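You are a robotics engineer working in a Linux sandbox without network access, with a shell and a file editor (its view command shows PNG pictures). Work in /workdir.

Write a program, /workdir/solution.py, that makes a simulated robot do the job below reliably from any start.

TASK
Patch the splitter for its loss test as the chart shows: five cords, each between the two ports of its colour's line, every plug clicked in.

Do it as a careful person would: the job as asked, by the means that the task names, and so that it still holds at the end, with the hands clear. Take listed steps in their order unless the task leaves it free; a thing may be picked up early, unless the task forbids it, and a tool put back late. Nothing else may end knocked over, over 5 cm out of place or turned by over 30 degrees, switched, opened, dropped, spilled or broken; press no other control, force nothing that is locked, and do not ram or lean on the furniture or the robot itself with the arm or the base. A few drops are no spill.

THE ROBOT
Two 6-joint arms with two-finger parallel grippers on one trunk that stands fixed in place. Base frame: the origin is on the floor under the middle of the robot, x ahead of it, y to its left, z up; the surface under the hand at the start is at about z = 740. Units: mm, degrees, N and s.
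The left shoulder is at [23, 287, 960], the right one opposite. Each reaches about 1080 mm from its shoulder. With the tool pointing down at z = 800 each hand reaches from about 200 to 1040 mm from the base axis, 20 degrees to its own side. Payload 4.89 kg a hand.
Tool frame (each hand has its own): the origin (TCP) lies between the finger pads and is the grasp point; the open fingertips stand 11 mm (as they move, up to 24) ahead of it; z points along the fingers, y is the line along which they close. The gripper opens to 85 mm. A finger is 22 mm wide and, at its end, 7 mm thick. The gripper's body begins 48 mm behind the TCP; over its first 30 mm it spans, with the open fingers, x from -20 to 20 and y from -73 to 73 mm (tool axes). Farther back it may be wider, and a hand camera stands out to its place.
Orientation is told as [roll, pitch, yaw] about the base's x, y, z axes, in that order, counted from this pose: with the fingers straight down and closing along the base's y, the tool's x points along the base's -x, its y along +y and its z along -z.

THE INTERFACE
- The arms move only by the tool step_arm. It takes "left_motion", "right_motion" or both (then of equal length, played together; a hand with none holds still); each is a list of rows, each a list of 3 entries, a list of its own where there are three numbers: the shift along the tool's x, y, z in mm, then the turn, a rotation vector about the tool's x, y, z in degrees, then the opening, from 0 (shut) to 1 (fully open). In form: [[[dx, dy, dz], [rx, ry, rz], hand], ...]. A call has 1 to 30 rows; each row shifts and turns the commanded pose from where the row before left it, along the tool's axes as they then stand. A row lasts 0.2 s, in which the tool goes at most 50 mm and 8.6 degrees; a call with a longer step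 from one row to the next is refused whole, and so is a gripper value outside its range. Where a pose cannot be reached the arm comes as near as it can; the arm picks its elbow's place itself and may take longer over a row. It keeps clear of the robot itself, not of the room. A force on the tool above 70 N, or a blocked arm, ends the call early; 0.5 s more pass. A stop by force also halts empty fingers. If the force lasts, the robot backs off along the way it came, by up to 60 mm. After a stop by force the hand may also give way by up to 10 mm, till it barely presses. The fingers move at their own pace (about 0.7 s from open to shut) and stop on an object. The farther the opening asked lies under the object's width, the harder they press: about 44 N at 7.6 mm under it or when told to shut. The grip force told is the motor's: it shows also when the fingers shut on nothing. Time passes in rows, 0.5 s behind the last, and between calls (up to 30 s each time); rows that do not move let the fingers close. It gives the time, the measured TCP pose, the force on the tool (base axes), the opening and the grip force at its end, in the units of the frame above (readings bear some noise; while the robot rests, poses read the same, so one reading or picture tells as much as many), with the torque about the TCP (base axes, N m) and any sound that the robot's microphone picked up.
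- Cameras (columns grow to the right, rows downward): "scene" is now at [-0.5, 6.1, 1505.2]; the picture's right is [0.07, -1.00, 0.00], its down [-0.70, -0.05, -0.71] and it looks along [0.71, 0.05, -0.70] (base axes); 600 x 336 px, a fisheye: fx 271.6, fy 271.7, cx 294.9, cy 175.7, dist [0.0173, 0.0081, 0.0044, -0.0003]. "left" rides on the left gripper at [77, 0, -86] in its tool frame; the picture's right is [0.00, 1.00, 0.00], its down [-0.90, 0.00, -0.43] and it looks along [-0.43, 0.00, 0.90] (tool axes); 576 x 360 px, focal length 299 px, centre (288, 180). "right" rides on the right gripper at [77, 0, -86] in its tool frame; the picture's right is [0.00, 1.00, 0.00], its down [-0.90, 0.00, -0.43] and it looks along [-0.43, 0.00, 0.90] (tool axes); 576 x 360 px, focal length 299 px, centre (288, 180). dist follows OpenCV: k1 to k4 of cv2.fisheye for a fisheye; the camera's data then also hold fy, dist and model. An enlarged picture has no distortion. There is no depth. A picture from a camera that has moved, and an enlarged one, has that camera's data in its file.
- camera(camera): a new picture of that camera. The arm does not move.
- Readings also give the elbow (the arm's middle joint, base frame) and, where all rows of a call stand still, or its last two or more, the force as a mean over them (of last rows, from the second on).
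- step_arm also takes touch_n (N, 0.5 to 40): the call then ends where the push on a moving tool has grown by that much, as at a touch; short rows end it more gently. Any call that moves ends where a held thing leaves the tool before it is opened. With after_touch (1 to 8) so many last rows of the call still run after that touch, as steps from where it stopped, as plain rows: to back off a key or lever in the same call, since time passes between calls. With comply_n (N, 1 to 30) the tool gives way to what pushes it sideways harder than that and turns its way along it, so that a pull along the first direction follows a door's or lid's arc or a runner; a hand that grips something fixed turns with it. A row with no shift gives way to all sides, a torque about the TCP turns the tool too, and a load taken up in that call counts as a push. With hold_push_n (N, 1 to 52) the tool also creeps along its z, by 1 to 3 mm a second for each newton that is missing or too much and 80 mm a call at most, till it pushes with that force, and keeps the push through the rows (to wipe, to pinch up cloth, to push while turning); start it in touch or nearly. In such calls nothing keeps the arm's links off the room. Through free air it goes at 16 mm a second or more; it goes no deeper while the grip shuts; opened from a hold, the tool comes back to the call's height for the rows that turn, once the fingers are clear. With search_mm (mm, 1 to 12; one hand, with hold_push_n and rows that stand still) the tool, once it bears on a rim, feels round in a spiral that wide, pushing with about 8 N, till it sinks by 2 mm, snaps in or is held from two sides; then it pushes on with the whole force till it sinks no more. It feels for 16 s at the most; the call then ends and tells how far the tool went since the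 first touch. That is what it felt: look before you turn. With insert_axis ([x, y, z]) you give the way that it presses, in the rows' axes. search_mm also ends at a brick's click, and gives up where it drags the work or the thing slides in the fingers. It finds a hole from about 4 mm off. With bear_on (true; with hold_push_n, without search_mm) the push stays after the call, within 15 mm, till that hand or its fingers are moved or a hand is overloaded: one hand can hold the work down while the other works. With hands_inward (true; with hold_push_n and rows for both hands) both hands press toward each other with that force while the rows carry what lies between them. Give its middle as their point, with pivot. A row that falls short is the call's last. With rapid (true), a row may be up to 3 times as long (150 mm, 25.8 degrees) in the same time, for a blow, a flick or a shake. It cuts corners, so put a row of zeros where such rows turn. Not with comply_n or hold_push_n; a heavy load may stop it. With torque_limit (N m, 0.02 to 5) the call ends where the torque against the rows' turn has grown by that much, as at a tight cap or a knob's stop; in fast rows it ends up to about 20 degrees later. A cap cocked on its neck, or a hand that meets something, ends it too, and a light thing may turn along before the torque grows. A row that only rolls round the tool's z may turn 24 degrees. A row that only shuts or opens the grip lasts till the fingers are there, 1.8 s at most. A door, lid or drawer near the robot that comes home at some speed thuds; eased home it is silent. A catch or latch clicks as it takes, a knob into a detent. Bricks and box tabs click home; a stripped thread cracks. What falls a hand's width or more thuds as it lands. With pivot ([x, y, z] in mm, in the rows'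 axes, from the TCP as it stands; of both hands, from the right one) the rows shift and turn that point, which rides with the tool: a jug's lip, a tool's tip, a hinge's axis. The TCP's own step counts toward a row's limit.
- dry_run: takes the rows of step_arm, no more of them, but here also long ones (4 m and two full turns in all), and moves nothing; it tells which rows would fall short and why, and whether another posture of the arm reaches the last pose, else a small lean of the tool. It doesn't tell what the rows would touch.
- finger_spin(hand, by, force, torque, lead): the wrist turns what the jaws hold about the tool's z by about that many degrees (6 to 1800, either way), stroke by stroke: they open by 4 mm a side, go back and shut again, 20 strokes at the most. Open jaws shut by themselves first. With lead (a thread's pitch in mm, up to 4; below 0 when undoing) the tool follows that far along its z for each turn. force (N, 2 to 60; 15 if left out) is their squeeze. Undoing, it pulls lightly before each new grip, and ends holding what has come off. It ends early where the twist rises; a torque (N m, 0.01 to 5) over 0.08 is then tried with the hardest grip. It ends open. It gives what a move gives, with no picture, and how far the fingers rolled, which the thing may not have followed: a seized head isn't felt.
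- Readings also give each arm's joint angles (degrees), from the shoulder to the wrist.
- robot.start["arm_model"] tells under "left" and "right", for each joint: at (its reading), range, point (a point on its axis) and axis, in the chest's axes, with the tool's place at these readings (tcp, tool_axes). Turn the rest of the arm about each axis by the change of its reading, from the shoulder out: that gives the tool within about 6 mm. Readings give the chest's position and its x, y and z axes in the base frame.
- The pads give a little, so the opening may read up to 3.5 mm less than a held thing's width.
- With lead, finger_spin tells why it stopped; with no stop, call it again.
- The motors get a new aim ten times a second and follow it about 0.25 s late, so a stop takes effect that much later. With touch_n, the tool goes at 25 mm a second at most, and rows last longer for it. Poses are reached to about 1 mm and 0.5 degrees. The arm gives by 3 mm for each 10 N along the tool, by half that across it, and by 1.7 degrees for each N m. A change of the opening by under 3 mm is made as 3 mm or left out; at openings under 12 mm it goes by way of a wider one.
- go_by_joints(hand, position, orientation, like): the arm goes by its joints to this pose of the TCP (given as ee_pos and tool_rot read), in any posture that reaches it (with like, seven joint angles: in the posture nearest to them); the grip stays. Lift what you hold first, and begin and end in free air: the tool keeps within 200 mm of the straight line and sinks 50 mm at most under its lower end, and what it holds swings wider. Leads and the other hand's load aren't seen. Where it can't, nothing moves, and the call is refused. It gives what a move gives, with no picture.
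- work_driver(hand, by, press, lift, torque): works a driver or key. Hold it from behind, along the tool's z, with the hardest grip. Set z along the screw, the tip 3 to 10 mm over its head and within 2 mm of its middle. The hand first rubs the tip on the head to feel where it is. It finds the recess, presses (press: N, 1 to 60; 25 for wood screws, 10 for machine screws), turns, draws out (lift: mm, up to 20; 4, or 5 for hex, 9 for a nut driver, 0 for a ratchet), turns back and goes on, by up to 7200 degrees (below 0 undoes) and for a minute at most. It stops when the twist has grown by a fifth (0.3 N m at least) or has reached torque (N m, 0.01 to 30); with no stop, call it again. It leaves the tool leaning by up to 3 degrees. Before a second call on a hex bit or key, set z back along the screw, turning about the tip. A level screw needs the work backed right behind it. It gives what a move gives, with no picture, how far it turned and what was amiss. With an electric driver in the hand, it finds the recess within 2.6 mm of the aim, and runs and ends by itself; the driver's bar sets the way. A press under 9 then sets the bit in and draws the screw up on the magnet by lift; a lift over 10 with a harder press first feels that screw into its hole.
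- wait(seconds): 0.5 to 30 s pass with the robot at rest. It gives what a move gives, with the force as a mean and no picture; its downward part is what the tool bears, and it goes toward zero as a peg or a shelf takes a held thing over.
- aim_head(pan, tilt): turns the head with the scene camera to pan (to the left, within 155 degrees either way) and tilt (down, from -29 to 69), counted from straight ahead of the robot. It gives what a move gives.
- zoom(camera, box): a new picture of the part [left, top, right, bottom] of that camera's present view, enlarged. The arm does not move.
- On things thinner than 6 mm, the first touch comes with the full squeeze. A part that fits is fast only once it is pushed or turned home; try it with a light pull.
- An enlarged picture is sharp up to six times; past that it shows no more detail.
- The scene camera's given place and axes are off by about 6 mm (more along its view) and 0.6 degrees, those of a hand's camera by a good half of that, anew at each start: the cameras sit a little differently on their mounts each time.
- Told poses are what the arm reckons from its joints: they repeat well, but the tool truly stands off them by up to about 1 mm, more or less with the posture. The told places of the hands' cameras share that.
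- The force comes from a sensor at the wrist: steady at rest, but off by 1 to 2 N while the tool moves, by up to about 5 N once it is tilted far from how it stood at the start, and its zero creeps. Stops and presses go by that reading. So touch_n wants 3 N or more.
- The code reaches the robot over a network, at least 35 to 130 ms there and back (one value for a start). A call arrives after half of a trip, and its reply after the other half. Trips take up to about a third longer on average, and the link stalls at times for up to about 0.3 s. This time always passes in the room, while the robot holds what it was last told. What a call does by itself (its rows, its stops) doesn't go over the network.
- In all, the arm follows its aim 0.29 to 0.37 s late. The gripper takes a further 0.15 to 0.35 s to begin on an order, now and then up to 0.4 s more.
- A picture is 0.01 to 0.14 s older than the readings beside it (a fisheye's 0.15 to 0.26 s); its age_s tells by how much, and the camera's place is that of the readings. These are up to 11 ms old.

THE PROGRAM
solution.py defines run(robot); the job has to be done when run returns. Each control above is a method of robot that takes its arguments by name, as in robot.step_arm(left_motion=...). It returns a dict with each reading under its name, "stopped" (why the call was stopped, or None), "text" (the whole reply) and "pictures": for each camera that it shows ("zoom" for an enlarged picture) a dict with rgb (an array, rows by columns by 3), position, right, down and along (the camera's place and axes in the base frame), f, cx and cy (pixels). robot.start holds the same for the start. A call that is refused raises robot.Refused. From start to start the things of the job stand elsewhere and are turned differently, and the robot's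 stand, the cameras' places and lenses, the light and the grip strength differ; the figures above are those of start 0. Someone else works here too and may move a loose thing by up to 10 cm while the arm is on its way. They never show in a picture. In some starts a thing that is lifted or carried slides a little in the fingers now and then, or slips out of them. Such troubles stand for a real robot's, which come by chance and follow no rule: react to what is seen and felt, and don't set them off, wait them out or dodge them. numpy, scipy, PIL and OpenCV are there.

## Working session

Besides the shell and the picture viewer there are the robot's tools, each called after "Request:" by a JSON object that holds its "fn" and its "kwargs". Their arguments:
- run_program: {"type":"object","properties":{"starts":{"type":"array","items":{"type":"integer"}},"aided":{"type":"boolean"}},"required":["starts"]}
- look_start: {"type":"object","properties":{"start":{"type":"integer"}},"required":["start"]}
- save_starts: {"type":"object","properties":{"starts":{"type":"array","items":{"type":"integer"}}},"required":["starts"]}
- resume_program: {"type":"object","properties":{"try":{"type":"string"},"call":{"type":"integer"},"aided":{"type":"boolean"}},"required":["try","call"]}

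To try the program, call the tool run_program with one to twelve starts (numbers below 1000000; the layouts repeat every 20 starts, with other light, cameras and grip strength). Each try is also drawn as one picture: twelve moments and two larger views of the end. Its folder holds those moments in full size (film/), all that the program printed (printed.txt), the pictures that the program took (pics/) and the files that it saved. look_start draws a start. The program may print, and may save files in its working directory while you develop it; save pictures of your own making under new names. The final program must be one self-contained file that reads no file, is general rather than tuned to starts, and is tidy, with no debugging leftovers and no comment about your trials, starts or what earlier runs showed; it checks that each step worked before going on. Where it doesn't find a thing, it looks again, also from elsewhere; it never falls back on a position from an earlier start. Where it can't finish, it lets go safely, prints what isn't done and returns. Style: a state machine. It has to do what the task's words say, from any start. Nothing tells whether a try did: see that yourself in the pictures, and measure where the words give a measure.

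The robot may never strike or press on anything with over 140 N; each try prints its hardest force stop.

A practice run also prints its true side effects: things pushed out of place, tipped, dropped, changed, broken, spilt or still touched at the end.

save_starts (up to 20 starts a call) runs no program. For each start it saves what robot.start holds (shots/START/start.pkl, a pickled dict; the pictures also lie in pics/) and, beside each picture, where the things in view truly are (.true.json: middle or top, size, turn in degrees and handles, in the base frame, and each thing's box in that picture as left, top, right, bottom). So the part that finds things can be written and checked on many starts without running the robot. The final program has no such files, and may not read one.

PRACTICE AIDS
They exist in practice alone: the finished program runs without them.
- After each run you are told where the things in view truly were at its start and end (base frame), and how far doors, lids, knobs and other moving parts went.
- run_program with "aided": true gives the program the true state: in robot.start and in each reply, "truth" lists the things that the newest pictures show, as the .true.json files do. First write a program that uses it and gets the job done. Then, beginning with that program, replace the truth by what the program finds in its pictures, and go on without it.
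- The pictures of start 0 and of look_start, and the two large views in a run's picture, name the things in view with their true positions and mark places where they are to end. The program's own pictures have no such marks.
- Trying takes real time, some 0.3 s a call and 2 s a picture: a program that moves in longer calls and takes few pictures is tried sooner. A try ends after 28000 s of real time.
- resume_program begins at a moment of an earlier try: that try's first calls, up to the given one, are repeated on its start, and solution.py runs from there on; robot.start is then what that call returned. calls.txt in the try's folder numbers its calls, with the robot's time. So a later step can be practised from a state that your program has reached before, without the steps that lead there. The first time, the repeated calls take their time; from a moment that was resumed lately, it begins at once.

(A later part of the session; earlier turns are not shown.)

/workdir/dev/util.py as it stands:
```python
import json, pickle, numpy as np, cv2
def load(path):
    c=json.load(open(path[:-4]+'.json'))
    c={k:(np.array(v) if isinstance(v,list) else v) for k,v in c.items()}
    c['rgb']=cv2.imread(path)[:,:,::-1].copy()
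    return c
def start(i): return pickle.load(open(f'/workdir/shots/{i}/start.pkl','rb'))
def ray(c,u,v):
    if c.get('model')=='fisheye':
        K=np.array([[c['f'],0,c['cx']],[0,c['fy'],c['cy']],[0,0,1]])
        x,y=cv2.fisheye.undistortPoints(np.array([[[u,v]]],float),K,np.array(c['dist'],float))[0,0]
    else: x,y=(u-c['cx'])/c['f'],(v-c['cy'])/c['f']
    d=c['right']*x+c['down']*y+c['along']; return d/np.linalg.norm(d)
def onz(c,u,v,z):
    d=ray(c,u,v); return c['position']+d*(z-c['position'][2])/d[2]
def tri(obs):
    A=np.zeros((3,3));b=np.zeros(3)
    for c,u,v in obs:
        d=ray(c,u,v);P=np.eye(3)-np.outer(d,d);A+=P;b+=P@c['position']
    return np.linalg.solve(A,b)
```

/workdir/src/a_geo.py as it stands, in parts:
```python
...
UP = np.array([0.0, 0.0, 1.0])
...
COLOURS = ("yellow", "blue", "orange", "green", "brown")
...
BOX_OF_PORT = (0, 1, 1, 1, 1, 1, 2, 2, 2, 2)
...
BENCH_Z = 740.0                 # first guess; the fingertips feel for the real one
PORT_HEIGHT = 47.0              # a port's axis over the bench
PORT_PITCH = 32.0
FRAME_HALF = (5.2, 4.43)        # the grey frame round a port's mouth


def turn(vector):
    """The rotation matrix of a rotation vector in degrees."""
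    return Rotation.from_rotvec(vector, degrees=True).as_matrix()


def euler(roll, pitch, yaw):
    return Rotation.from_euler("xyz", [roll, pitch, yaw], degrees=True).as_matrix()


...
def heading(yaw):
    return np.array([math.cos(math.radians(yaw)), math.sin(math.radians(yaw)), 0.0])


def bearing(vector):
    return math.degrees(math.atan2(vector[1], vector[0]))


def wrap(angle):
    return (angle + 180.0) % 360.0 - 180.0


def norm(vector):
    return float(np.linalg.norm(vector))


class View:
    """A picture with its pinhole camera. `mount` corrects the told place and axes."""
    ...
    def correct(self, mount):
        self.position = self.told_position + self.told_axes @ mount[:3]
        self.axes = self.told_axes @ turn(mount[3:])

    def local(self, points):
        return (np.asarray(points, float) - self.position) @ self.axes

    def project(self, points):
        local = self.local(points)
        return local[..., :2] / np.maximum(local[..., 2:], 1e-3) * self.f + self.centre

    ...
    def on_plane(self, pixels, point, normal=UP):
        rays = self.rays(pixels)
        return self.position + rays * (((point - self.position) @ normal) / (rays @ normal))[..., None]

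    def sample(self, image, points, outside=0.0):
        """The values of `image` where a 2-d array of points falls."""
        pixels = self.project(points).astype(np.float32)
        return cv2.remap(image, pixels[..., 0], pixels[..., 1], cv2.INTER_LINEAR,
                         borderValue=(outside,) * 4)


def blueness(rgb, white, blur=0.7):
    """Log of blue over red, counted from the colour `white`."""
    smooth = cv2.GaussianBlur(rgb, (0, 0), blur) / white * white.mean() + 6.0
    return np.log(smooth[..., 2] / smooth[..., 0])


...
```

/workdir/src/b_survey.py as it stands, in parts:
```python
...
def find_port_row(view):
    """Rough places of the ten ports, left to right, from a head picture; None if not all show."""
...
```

View /workdir/v/a.png

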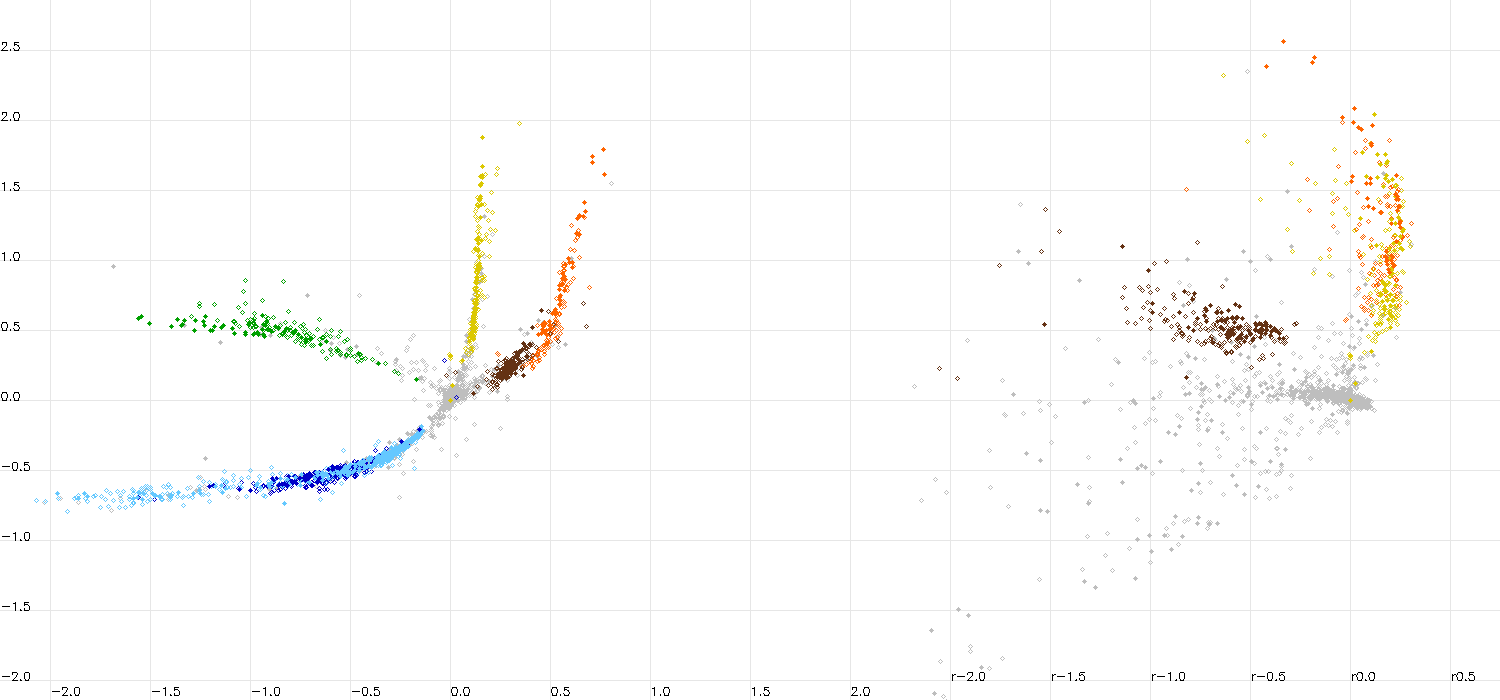

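```bash
cd /workdir; python3 - <<'E'
s=open('src/a_geo.py').read()
s=s.replace('''FRAME_HALF = (5.2, 4.43)        # the grey frame round a port's mouth
''','''FRAME_HALF = (5.2, 4.43)        # the grey frame round a port's mouth
PORT_ALONG = (0.0, 0.0, 48.0, 80.0, 112.0, 144.0, 0.0, 32.0, 64.0, 96.0)    # from its box's first port
# A plug's own axes: x along it, from the back of its blue body to the nose; z up as it lies.
BODY_LENGTH = 24.0
NOSE_LENGTH = 8.0
BODY_HALF = (4.7, 3.85)
NOSE_HALF = (4.2, 3.85)
BOOT_LENGTH = 24.0
BOOT_RADII = ((0.0, 3.55), (-9.0, 3.55), (-BOOT_LENGTH, 2.1))
CORD_RADIUS = 1.5
''')
open('src/a_geo.py','w').write(s)
E
cat > src/c_ports.py <<'E'


SQUARE = np.array([[-1, -1], [1, -1], [1, 1], [-1, 1]], np.float32)


def trace_frame(red, corners):
    """Moves rough corners onto the middle line of a port's grey frame."""
    along = np.linspace(-0.7, 0.7, 15)[:, None, None]
    across = np.linspace(0.7, 1.25, 45)[None, :, None]
    for _ in range(3):
        warp = cv2.getPerspectiveTransform(SQUARE, corners.astype(np.float32))
        lines = []
        for start, end in zip(SQUARE, np.roll(SQUARE, -1, 0)):
            grid = along * (end - start) / 2 + across * (end + start) / 2
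            pixels = cv2.perspectiveTransform(grid.reshape(-1, 1, 2), warp).reshape(grid.shape)
            pixels = pixels.astype(np.float32)
            values = cv2.remap(red, pixels[..., 0], pixels[..., 1], cv2.INTER_CUBIC)
            floor = (values.max(1, keepdims=True) + np.median(values, 1, keepdims=True)) / 2
            weight = np.maximum(values - floor, 0.0) + 1e-6
            ridge = (pixels * weight[..., None]).sum(1) / weight.sum(1)[:, None]
            dx, dy, x, y = cv2.fitLine(ridge.astype(np.float32), cv2.DIST_HUBER, 0, 0.01, 0.01).ravel()
            lines.append(np.cross([x, y, 1.0], [x + dx, y + dy, 1.0]))
        meets = np.cross(np.roll(lines, 1, 0), lines)
        if np.abs(meets[:, 2]).min() < 0.2:
            return None
        corners = meets[:, :2] / meets[:, 2:]
    return corners


def frame_corners(centre, yaw):
    left = heading(yaw + 90.0)
    return centre + SQUARE[:, :1] * FRAME_HALF[0] * left + SQUARE[:, 1:] * FRAME_HALF[1] * UP


def find_frames(view, white, yaw):
    """The port frames in a hand's picture, each as (corner pixels, rough place)."""
    blue = blueness(view.rgb, white)
    red = cv2.GaussianBlur(view.rgb[..., 0], (0, 0), 0.6)
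    frames = []
    for level in (0.3, 0.2, 0.45, 0.6):
        contours, tree = cv2.findContours((blue > level).astype(np.uint8), cv2.RETR_CCOMP,
                                          cv2.CHAIN_APPROX_NONE)
        for index, contour in enumerate(contours):
            if tree[0][index][3] < 0 or cv2.contourArea(contour) < 200:
                continue
            points = contour.reshape(-1, 2).astype(float)
            middle = points.mean(0)
            if any(norm(middle - corners.mean(0)) < 8.0 for corners, _ in frames):
                continue
            place = view.on_plane(middle, UP * (BENCH_Z + PORT_HEIGHT))
            model = view.project(frame_corners(place, yaw))
            area = cv2.contourArea(contour) / max(cv2.contourArea(model.astype(np.float32)), 1.0)
            if not 0.7 < area < 1.8:
                continue
            model = middle + (model - model.mean(0)) * math.sqrt(area) * 0.95
            corners = trace_frame(red, model)
            if corners is None:
                continue
            misfit = corners - corners.mean(0) - (model - middle)
            if np.abs(misfit).max() < 0.09 * norm(model[0] - model[2]):
                frames.append((corners, place))
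    return frames


def name_frames(frames, ports, slack):
    """Pairs frames with the rough `ports`, which may all be off by up to `slack` mm."""
    best, best_score = [], -np.inf
    for _, place in frames:
        for port in ports:
            shift = (place - port)[:2]
            if abs(shift[1]) > slack or abs(shift[0]) > 2.0 * slack:
                continue
            pairs = []
            for corners, other in frames:
                gaps = np.linalg.norm(ports[:, :2] + shift - other[:2], axis=1)
                if gaps.min() < 8.0:
                    pairs.append((int(gaps.argmin()), corners))
            score = len(pairs) - abs(shift[1]) / 100.0
            if score > best_score:
                best, best_score = pairs, score
    return best


def ports_of(boxes):
    """The ports' mouths from each box's (x, y, z, yaw) at its first port."""
    return np.array([boxes[box, :3] + along * heading(boxes[box, 3] - 90.0)
                     for box, along in zip(BOX_OF_PORT, PORT_ALONG)])


def adjust_bundle(sightings, rough_boxes):
    """Solves for the boxes and the camera's true seat from (view, slack, [(port, corners)])."""
    def errors(x):
        mount, boxes, nudges = x[:6], x[6:18].reshape(3, 4), x[18:].reshape(-1, 3)
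        ports = ports_of(boxes)
        parts = []
        for (view, _, pairs), nudge in zip(sightings, nudges):
            view.correct(mount)
            for port, corners in pairs:
                model = frame_corners(ports[port] + nudge, boxes[BOX_OF_PORT[port], 3])
                parts.append(((view.project(model) - corners) * view.local(model)[:, 2:] / view.f).ravel())
        return np.concatenate(parts)

    def cost(x):
        misses = errors(x) / 0.1
        slacks = np.array([slack for _, slack, _ in sightings])[:, None]
        return np.concatenate([misses / (1.0 + (misses / 3.0) ** 2) ** 0.25,
                               x[:6] / [3.5, 3.5, 9.0, 0.35, 0.35, 0.35],
                               ((x[6:18].reshape(3, 4) - rough_boxes) / [30.0, 30.0, 10.0, 3.0]).ravel(),
                               (x[18:].reshape(-1, 3) / slacks).ravel()])

    x = least_squares(cost, np.concatenate([np.zeros(6), rough_boxes.ravel(),
                                            np.zeros(3 * len(sightings))]), max_nfev=60).x
    worst = max(np.percentile(np.abs(errors(x)), 90), np.abs(x[18:]).max() / 3.0)
    return x[:6], x[6:18].reshape(3, 4), worst
E
cat > src/d_plugs.py <<'E'


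class Plug:
    """Where a plug is: `place` is the middle of its body's back, `axes` its own axes."""

    def __init__(self, colour, place, axes, score=0.0):
        self.colour, self.place, self.axes, self.score = colour, np.array(place, float), axes, score

    def at(self, along):
        return self.place + along * self.axes[:, 0]

    @property
    def yaw(self):
        return bearing(self.axes[:, 0])

    @property
    def dip(self):
        """Degrees by which the nose points down."""
        return -math.degrees(math.asin(self.axes[2, 0]))


def ramp(values, middle, width):
    return np.clip(0.5 + (values - middle) / width, 0.0, 1.0)


def colour_masks(view, white, blur=0.7):
    """How surely each pixel has each cord's colour (0 to 1), and whether it is nearly black."""
    tint = np.log((cv2.GaussianBlur(view.rgb, (0, 0), blur) + 6.0) / (white + 6.0)).astype(np.float32)
    red, green, blue = tint[..., 0], tint[..., 1], tint[..., 2]
    rust, gold = red - green, green - blue
    warm = ramp(rust - 0.12 * gold, 0.15, 0.1) * ramp(gold, 0.06, 0.1)
    bright = ramp(red + 0.5 * (red - blue), 0.2, 0.2)
    return {"blue": ramp(blue - red, 0.23, 0.16) * ramp(-gold, 0.04, 0.08),
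            "green": ramp(-rust, 0.18, 0.14) * ramp(gold, 0.06, 0.08),
            "yellow": ramp(gold, 0.3, 0.2) * ramp(rust, -0.04, 0.08) * (1.0 - warm) * ramp(red, -1.0, 0.3),
            "orange": warm * bright,
            "brown": warm * (1.0 - bright),
            "black": ramp(-tint.max(2), 1.35, 0.3)}


def boot_radius(along):
    return np.interp(along, *np.array(BOOT_RADII[::-1]).T)


def find_plugs(view, masks, bench, allowed):
    """Plugs that lie on the bench where `allowed(points)` holds, best first."""
    level = UP * (bench + BODY_HALF[1])
    per_mm = view.f / norm(view.on_plane(np.array(view.rgb.shape[1::-1]) / 2.0, level) - view.position)
    depth = cv2.distanceTransform((masks["blue"] > 0.5).astype(np.uint8), cv2.DIST_L2, 3)
    rows, columns = np.nonzero(depth > 2.3 * per_mm)
    seeds = view.on_plane(np.c_[columns, rows], level)
    seeds = seeds[np.unique((seeds[:, :2] / 1.5).round(), axis=0, return_index=True)[1]]
    seeds = seeds[allowed(seeds)][:3000]
    if not len(seeds):
        return []
    slant = (seeds - view.position) / (view.position[2] - level[2]) * [1.0, 1.0, 0.0]

    def share(mask, axes, along, aside, outward=None, height=0.0):
        points = seeds[:, None] + np.c_[along - BODY_LENGTH / 2, aside] @ axes[:, :2].T
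        if outward is not None:
            normals = outward @ axes[:, :2].T
            points = points + np.abs(slant @ normals.T)[..., None] * normals * height
        return view.sample(mask, points).mean(1)

    body = np.mgrid[2:23:4, -3:4:3].reshape(2, -1)
    boot = np.mgrid[-20:-2:3, -1:2:1].reshape(2, -1)
    sides = np.mgrid[2:23:4, -1:2:2].reshape(2, -1)
    necks = np.mgrid[-20:-5:3, -1:2:2].reshape(2, -1)
    scores = []
    yaws = np.arange(0.0, 360.0, 5.0)
    for yaw in yaws:
        axes = euler(0.0, 0.0, yaw)
        inside = share(masks["blue"], axes, *body)
        beside = share(masks["blue"], axes, sides[0], sides[1] * 6.8,
                       np.c_[0 * sides[1], sides[1]], BODY_HALF[1])
        ahead = share(masks["blue"], axes, np.full(3, BODY_LENGTH + 2.5), np.array([-3.0, 0.0, 3.0]),
                      np.tile([1.0, 0.0], (3, 1)), BODY_HALF[1])
        row = []
        for colour in COLOURS:
            filled = share(masks[colour], axes, boot[0], boot[1] * (boot_radius(boot[0]) - 1.5))
            spilt = share(np.maximum(masks[colour], masks["blue"]), axes, necks[0],
                          necks[1] * (boot_radius(necks[0]) + 2.0), np.c_[0 * necks[1], necks[1]], 1.5)
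            row.append(inside * filled - 0.4 * beside - 0.25 * ahead - 0.4 * spilt)
        scores.append(row)
    scores = np.array(scores)
    best = scores.reshape(-1, len(seeds)).max(0)
    plugs = []
    for seed in np.argsort(-best):
        if best[seed] < 0.4:
            break
        yaw, colour = np.unravel_index(scores[:, :, seed].argmax(), scores.shape[:2])
        axes = euler(0.0, 0.0, yaws[yaw])
        plug = Plug(COLOURS[colour], seeds[seed] - axes[:, 0] * BODY_LENGTH / 2, axes, best[seed])
        if not any(overlaps(plug, other) for other in plugs):
            plugs.append(plug)
    return plugs


def overlaps(plug, other):
    """Whether the middle of one plug's body falls within the other plug."""
    along, aside, _ = (plug.at(BODY_LENGTH / 2) - other.place) @ other.axes
    return -BOOT_LENGTH < along < BODY_LENGTH + 3.0 and abs(aside) < 6.5


def block(back, front, half):
    return np.array([[x, y * half[0], z * half[1]] for x in (back, front) for y in (-1, 1) for z in (-1, 1)])


def rings(radii):
    angles = np.arange(12) * math.pi / 6
    return np.vstack([np.c_[np.full(12, x), r * np.cos(angles), r * np.sin(angles)] for x, r in radii])


BLUE_PARTS = (block(0.0, BODY_LENGTH - NOSE_LENGTH, BODY_HALF),
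              block(BODY_LENGTH - NOSE_LENGTH, BODY_LENGTH, NOSE_HALF))
BOOT_PARTS = (rings(BOOT_RADII), rings(((-BOOT_LENGTH, CORD_RADIUS), (-BOOT_LENGTH - 9.0, CORD_RADIUS))))


def outline_distance(view, parts, plug, pixels):
    """How far pixels lie outside the outline of convex parts of a plug, in mm."""
    distances = []
    for part in parts:
        shown = view.project(plug.place + part @ plug.axes.T)
        hull = shown[cv2.convexHull(shown.astype(np.float32), returnPoints=False).ravel()]
        edges = np.roll(hull, -1, 0) - hull
        normals = np.c_[edges[:, 1], -edges[:, 0]] / (np.linalg.norm(edges, axis=1)[:, None] + 1e-9)
        distances.append((pixels @ normals.T - (hull * normals).sum(1)).max(1))
    return np.min(distances, 0) * view.local(plug.place)[2] / view.f


def fit_plug(shots, guess, slack):
    """Fits a plug's outline to (view, masks) pairs, starting from `guess`.

    `slack` tells how far the plug may be from the guess: mm along the base's axes, then
    degrees about its own. The result's score is the share of the outline that agrees.
    """
    def posed(x):
        return Plug(guess.colour, guess.place + x[:3], guess.axes @ turn(x[3:6]))

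    def gather(view, masks, plug, band):
        shown = view.project(plug.place + np.vstack(BLUE_PARTS + BOOT_PARTS[:1]) @ plug.axes.T)
        per_mm = view.f / view.local(plug.place)[2]
        low = np.clip(shown.min(0) - band * per_mm, 0, view.rgb.shape[1::-1]).astype(int)
        high = np.clip(shown.max(0) + band * per_mm, 0, view.rgb.shape[1::-1]).astype(int)
        step = max(1, round(per_mm * band / 7.0))
        pixels = np.mgrid[low[0]:high[0]:step, low[1]:high[1]:step].reshape(2, -1).T
        near = np.minimum(np.abs(outline_distance(view, BLUE_PARTS, plug, pixels)),
                          np.abs(outline_distance(view, BOOT_PARTS[:1], plug, pixels))) < band
        pixels = pixels[near]
        seen = {name: mask[pixels[:, 1], pixels[:, 0]] for name, mask in masks.items()}
        own = seen[guess.colour]
        if guess.colour in ("orange", "brown"):
            own = seen["orange"] + seen["brown"]
        others = sum(seen[colour] for colour in COLOURS) - own - seen["blue"] * (guess.colour != "blue")
        hidden = np.maximum(others, seen["black"] * (1.0 - seen["blue"]))
        return view, pixels, seen["blue"], own, np.clip(1.0 - hidden, 0.0, 1.0)

    def misfit(x, samples, softness):
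        plug = posed(x)
        parts = []
        for view, pixels, blue, own, weight in samples:
            body = ramp(x[6] - outline_distance(view, BLUE_PARTS, plug, pixels), 0.0, softness)
            boot = ramp(x[6] - outline_distance(view, BOOT_PARTS, plug, pixels), 0.0, softness)
            if guess.colour == "blue":
                parts.append((np.maximum(body, boot) - blue) * weight)
                continue
            if (view.position - plug.place) @ plug.axes[:, 0] < 0.0:
                body = body * (1.0 - boot)
            else:
                boot = boot * (1.0 - body)
            parts += [(body - blue) * weight, (boot - own) * weight]
        return np.concatenate(parts)

    x = np.zeros(7)
    for band, softness in ((5.0, 4.0), (2.5, 1.6), (1.3, 0.6)):
        samples = [gather(view, masks, posed(x), band) for view, masks in shots]
        count = sum(len(sample[1]) for sample in samples)
        if count < 50:
            return posed(x)
        spread = np.append(slack, 0.2)
        x = least_squares(lambda x: np.concatenate([misfit(x, samples, softness) * math.sqrt(2000.0 / count),
                                                    x / spread]),
                          x, x_scale=[1, 1, 1, 5, 3, 2, 0.3], max_nfev=15).x
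    plug = posed(x)
    wrong = (np.abs(misfit(x, samples, 0.6)) > 0.6).sum()
    plug.score = 1.0 - 2.0 * wrong / max(sum(sample[4].sum() for sample in samples), 1.0)
    plug.grow = x[6]
    return plug
E
cat > dev/t.py <<'E'
import sys,json,time; sys.path.insert(0,'dev')
from util import load,start
exec(''.join(open(f'src/{n}.py').read() for n in ('a_geo','b_survey','c_ports','d_plugs')))
np.set_printoptions(precision=1,suppress=True,linewidth=170)
for i in range(20,32):
    tr=[t for t in json.load(open(f'runs/008_start{i}/truth.json')) if 'plug' in t['name']]
    row=find_port_row(View(load(f'runs/008_start{i}/pics/004_zoom.png')))
    for k in (4,5):
        v=View(load(f'runs/008_start{i}/pics/00{k}_zoom.png'))
        g=np.mgrid[-250:-30:8,-250:250:8].reshape(2,-1).T; g=np.c_[g+row[3,:2],np.full(len(g),740)]
        b=v.sample(v.rgb,g[None],-1)[0]; b=b[b[:,0]>0]; white=np.median(b[b.sum(1)>=np.median(b.sum(1))],0)
        t0=time.time()
        P=find_plugs(v,colour_masks(v,white,0.5),740,lambda p:(p[:,0]<row[3,0]-5)&(p[:,0]>row[3,0]-330)&(abs(p[:,1]-row[3,1])<450))
        out=[]
        for p in P:
            t=min(tr,key=lambda t:norm(np.array(t['centre'])-p.place)+30*(p.colour not in t['name']))
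            out.append(f"{p.colour[:2]}{p.score:.2f}"+('' if p.colour in t['name'] and abs(wrap(t['yaw']+90-p.yaw))<8 and norm(np.array(t['centre'])-p.place)<30 else '!!'))
        print(i,k,f'{time.time()-t0:.1f}s',len(P),' '.join(out))
E
python3 dev/t.py
```

```text
20 4 0.9s 17 bl0.95 bl0.94 br0.92 br0.91 or0.89 or0.88 gr0.88 gr0.86 ye0.86 ye0.82 bl0.65!! bl0.64!! bl0.53!! bl0.51!! bl0.51!! bl0.47!! bl0.43!!
20 5 1.5s 17 br1.00 br1.00 bl1.00 or1.00 or1.00 gr0.99 ye0.96 ye0.92 gr0.75!! bl0.68!! bl0.67!! bl0.54!! bl0.48!! bl0.45!! bl0.45!! bl0.43!! bl0.41!!
21 4 0.5s 11 br0.95 or0.94 or0.93 gr0.93 bl0.92 br0.91 bl0.90 gr0.90 ye0.89 ye0.84 bl0.40!!
21 5 0.5s 5 or1.00 br1.00 br1.00 or1.00 gr0.99
22 4 1.1s 24 br0.98 br0.96 bl0.95 gr0.93 or0.92 bl0.92 gr0.91 bl0.90!! or0.89 ye0.86 ye0.84 bl0.81!! bl0.73!! bl0.71!! bl0.68!! bl0.67!! bl0.66!! bl0.66!! bl0.54!! bl0.50!! bl0.47!! bl0.47!! bl0.46!! bl0.42!!
22 5 0.6s 9 br1.00 bl1.00 br1.00 ye1.00 or1.00 ye0.99 bl0.97 or0.97 bl0.46!!
23 4 0.7s 20 bl0.96 bl0.94 br0.93 gr0.91 gr0.89 br0.88 or0.84 or0.79 ye0.73 ye0.71 bl0.69!! bl0.62!! bl0.58!! bl0.54!! bl0.48!! bl0.47!! bl0.46!! bl0.46!! bl0.45!! bl0.45!!
23 5 0.9s 14 or1.00 bl1.00 br0.99 br0.98 or0.95 ye0.90 ye0.87 bl0.75!! bl0.70!! bl0.66!! bl0.58!! bl0.58!! bl0.49!! bl0.42!!
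24 4 0.9s 19 gr0.95 gr0.93 or0.91 br0.87 br0.87 or0.86 bl0.80 bl0.79 ye0.77 ye0.77 bl0.63!! bl0.56!! bl0.56!! bl0.49!! bl0.47!! bl0.43!! bl0.43!! bl0.43!! bl0.41!!
24 5 0.7s 11 or1.00 br0.99 bl0.99 br0.99 or0.98 ye0.96 ye0.94 bl0.79!! bl0.52!! bl0.46!! bl0.41!!
25 4 1.4s 25 or0.96 or0.95 ye0.90 ye0.90 bl0.88 bl0.86 gr0.86 gr0.85 bl0.84!! bl0.84!! br0.84 br0.83 bl0.71!! bl0.70!! bl0.70!! bl0.68!! bl0.65!! bl0.65!! bl0.56!! bl0.55!! bl0.46!! bl0.46!! bl0.45!! bl0.42!! bl0.41!!
25 5 0.7s 9 or1.00 br1.00 ye1.00 bl1.00 bl0.99 or0.99 br0.98 bl0.55!! bl0.43!!
26 4 1.1s 21 br0.95 or0.95 br0.94 gr0.92!! gr0.90!! or0.88 bl0.85!! bl0.80!! ye0.77!! ye0.67!! bl0.57!! bl0.53!! bl0.50!! bl0.48!! bl0.46!! bl0.46!! bl0.43!! bl0.43!! bl0.42!! bl0.42!! bl0.41!!
26 5 1.1s 11 br1.00 or0.99 or0.98 ye0.97!! ye0.92!! bl0.60!! bl0.54!! bl0.48!! bl0.47!! bl0.47!! bl0.42!!
27 4 1.1s 17 bl0.96 or0.96 bl0.94 or0.91 br0.91 gr0.90 br0.88 bl0.84!! gr0.84 ye0.83 ye0.82 bl0.60!! bl0.56!! bl0.53!! bl0.52!! bl0.50!! bl0.49!!
27 5 1.0s 12 or1.00 br1.00 or1.00 ye1.00 br0.99 ye0.97 bl0.70!! bl0.57!! bl0.55!! bl0.47!! bl0.43!! bl0.43!!
28 4 1.1s 24 bl0.97!! bl0.97!! br0.95 bl0.95 gr0.94 br0.94 or0.93 bl0.92 gr0.91 or0.90 ye0.87 bl0.78!! ye0.77 bl0.75!! bl0.72!! bl0.70!! bl0.66!! bl0.65!! bl0.50!! bl0.49!! bl0.46!! bl0.46!! bl0.43!! bl0.43!!
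28 5 0.5s 9 br1.00 bl1.00 br1.00 bl1.00 ye0.99 or0.99 or0.99 ye0.93 bl0.42!!
29 4 1.6s 27 br0.92 gr0.92 bl0.92 bl0.91 gr0.91 or0.90 or0.87 ye0.83 br0.82 ye0.81 bl0.80!! bl0.80!! bl0.63!! bl0.62!! bl0.59!! bl0.56!! bl0.55!! bl0.54!! bl0.50!! bl0.49!! bl0.47!! bl0.46!! bl0.45!! bl0.44!! bl0.42!! bl0.40!! bl0.40!!
29 5 1.6s 13 br1.00 bl1.00 or0.99 or0.98 ye0.97 ye0.94 bl0.66!! bl0.62!! bl0.52!! bl0.51!! bl0.50!! bl0.47!! bl0.42!!
30 4 1.3s 23 bl0.96 bl0.94 gr0.89 ye0.89 gr0.88 br0.87 br0.86 or0.86 ye0.83 or0.80 bl0.80!! bl0.80!! bl0.70!! bl0.68!! bl0.63!! bl0.62!! bl0.57!! bl0.56!! bl0.52!! bl0.45!! bl0.42!! bl0.41!! bl0.40!!
30 5 0.6s 10 bl1.00 bl1.00 br1.00 br1.00 or1.00 or0.99 ye0.98 ye0.96 bl0.81!! bl0.47!!
31 4 1.9s 23 br0.94 gr0.94 bl0.94 br0.93 ye0.92 bl0.92 ye0.91 bl0.88!! or0.87 gr0.86 bl0.85!! or0.84 bl0.75!! bl0.72!! bl0.72!! bl0.71!! bl0.68!! bl0.67!! bl0.60!! bl0.52!! bl0.47!! bl0.44!! bl0.42!!
31 5 1.1s 11 br1.00 or1.00 br0.99 or0.98 ye0.95 bl0.65!! bl0.60!! bl0.60!! bl0.51!! bl0.48!! bl0.45!!
```

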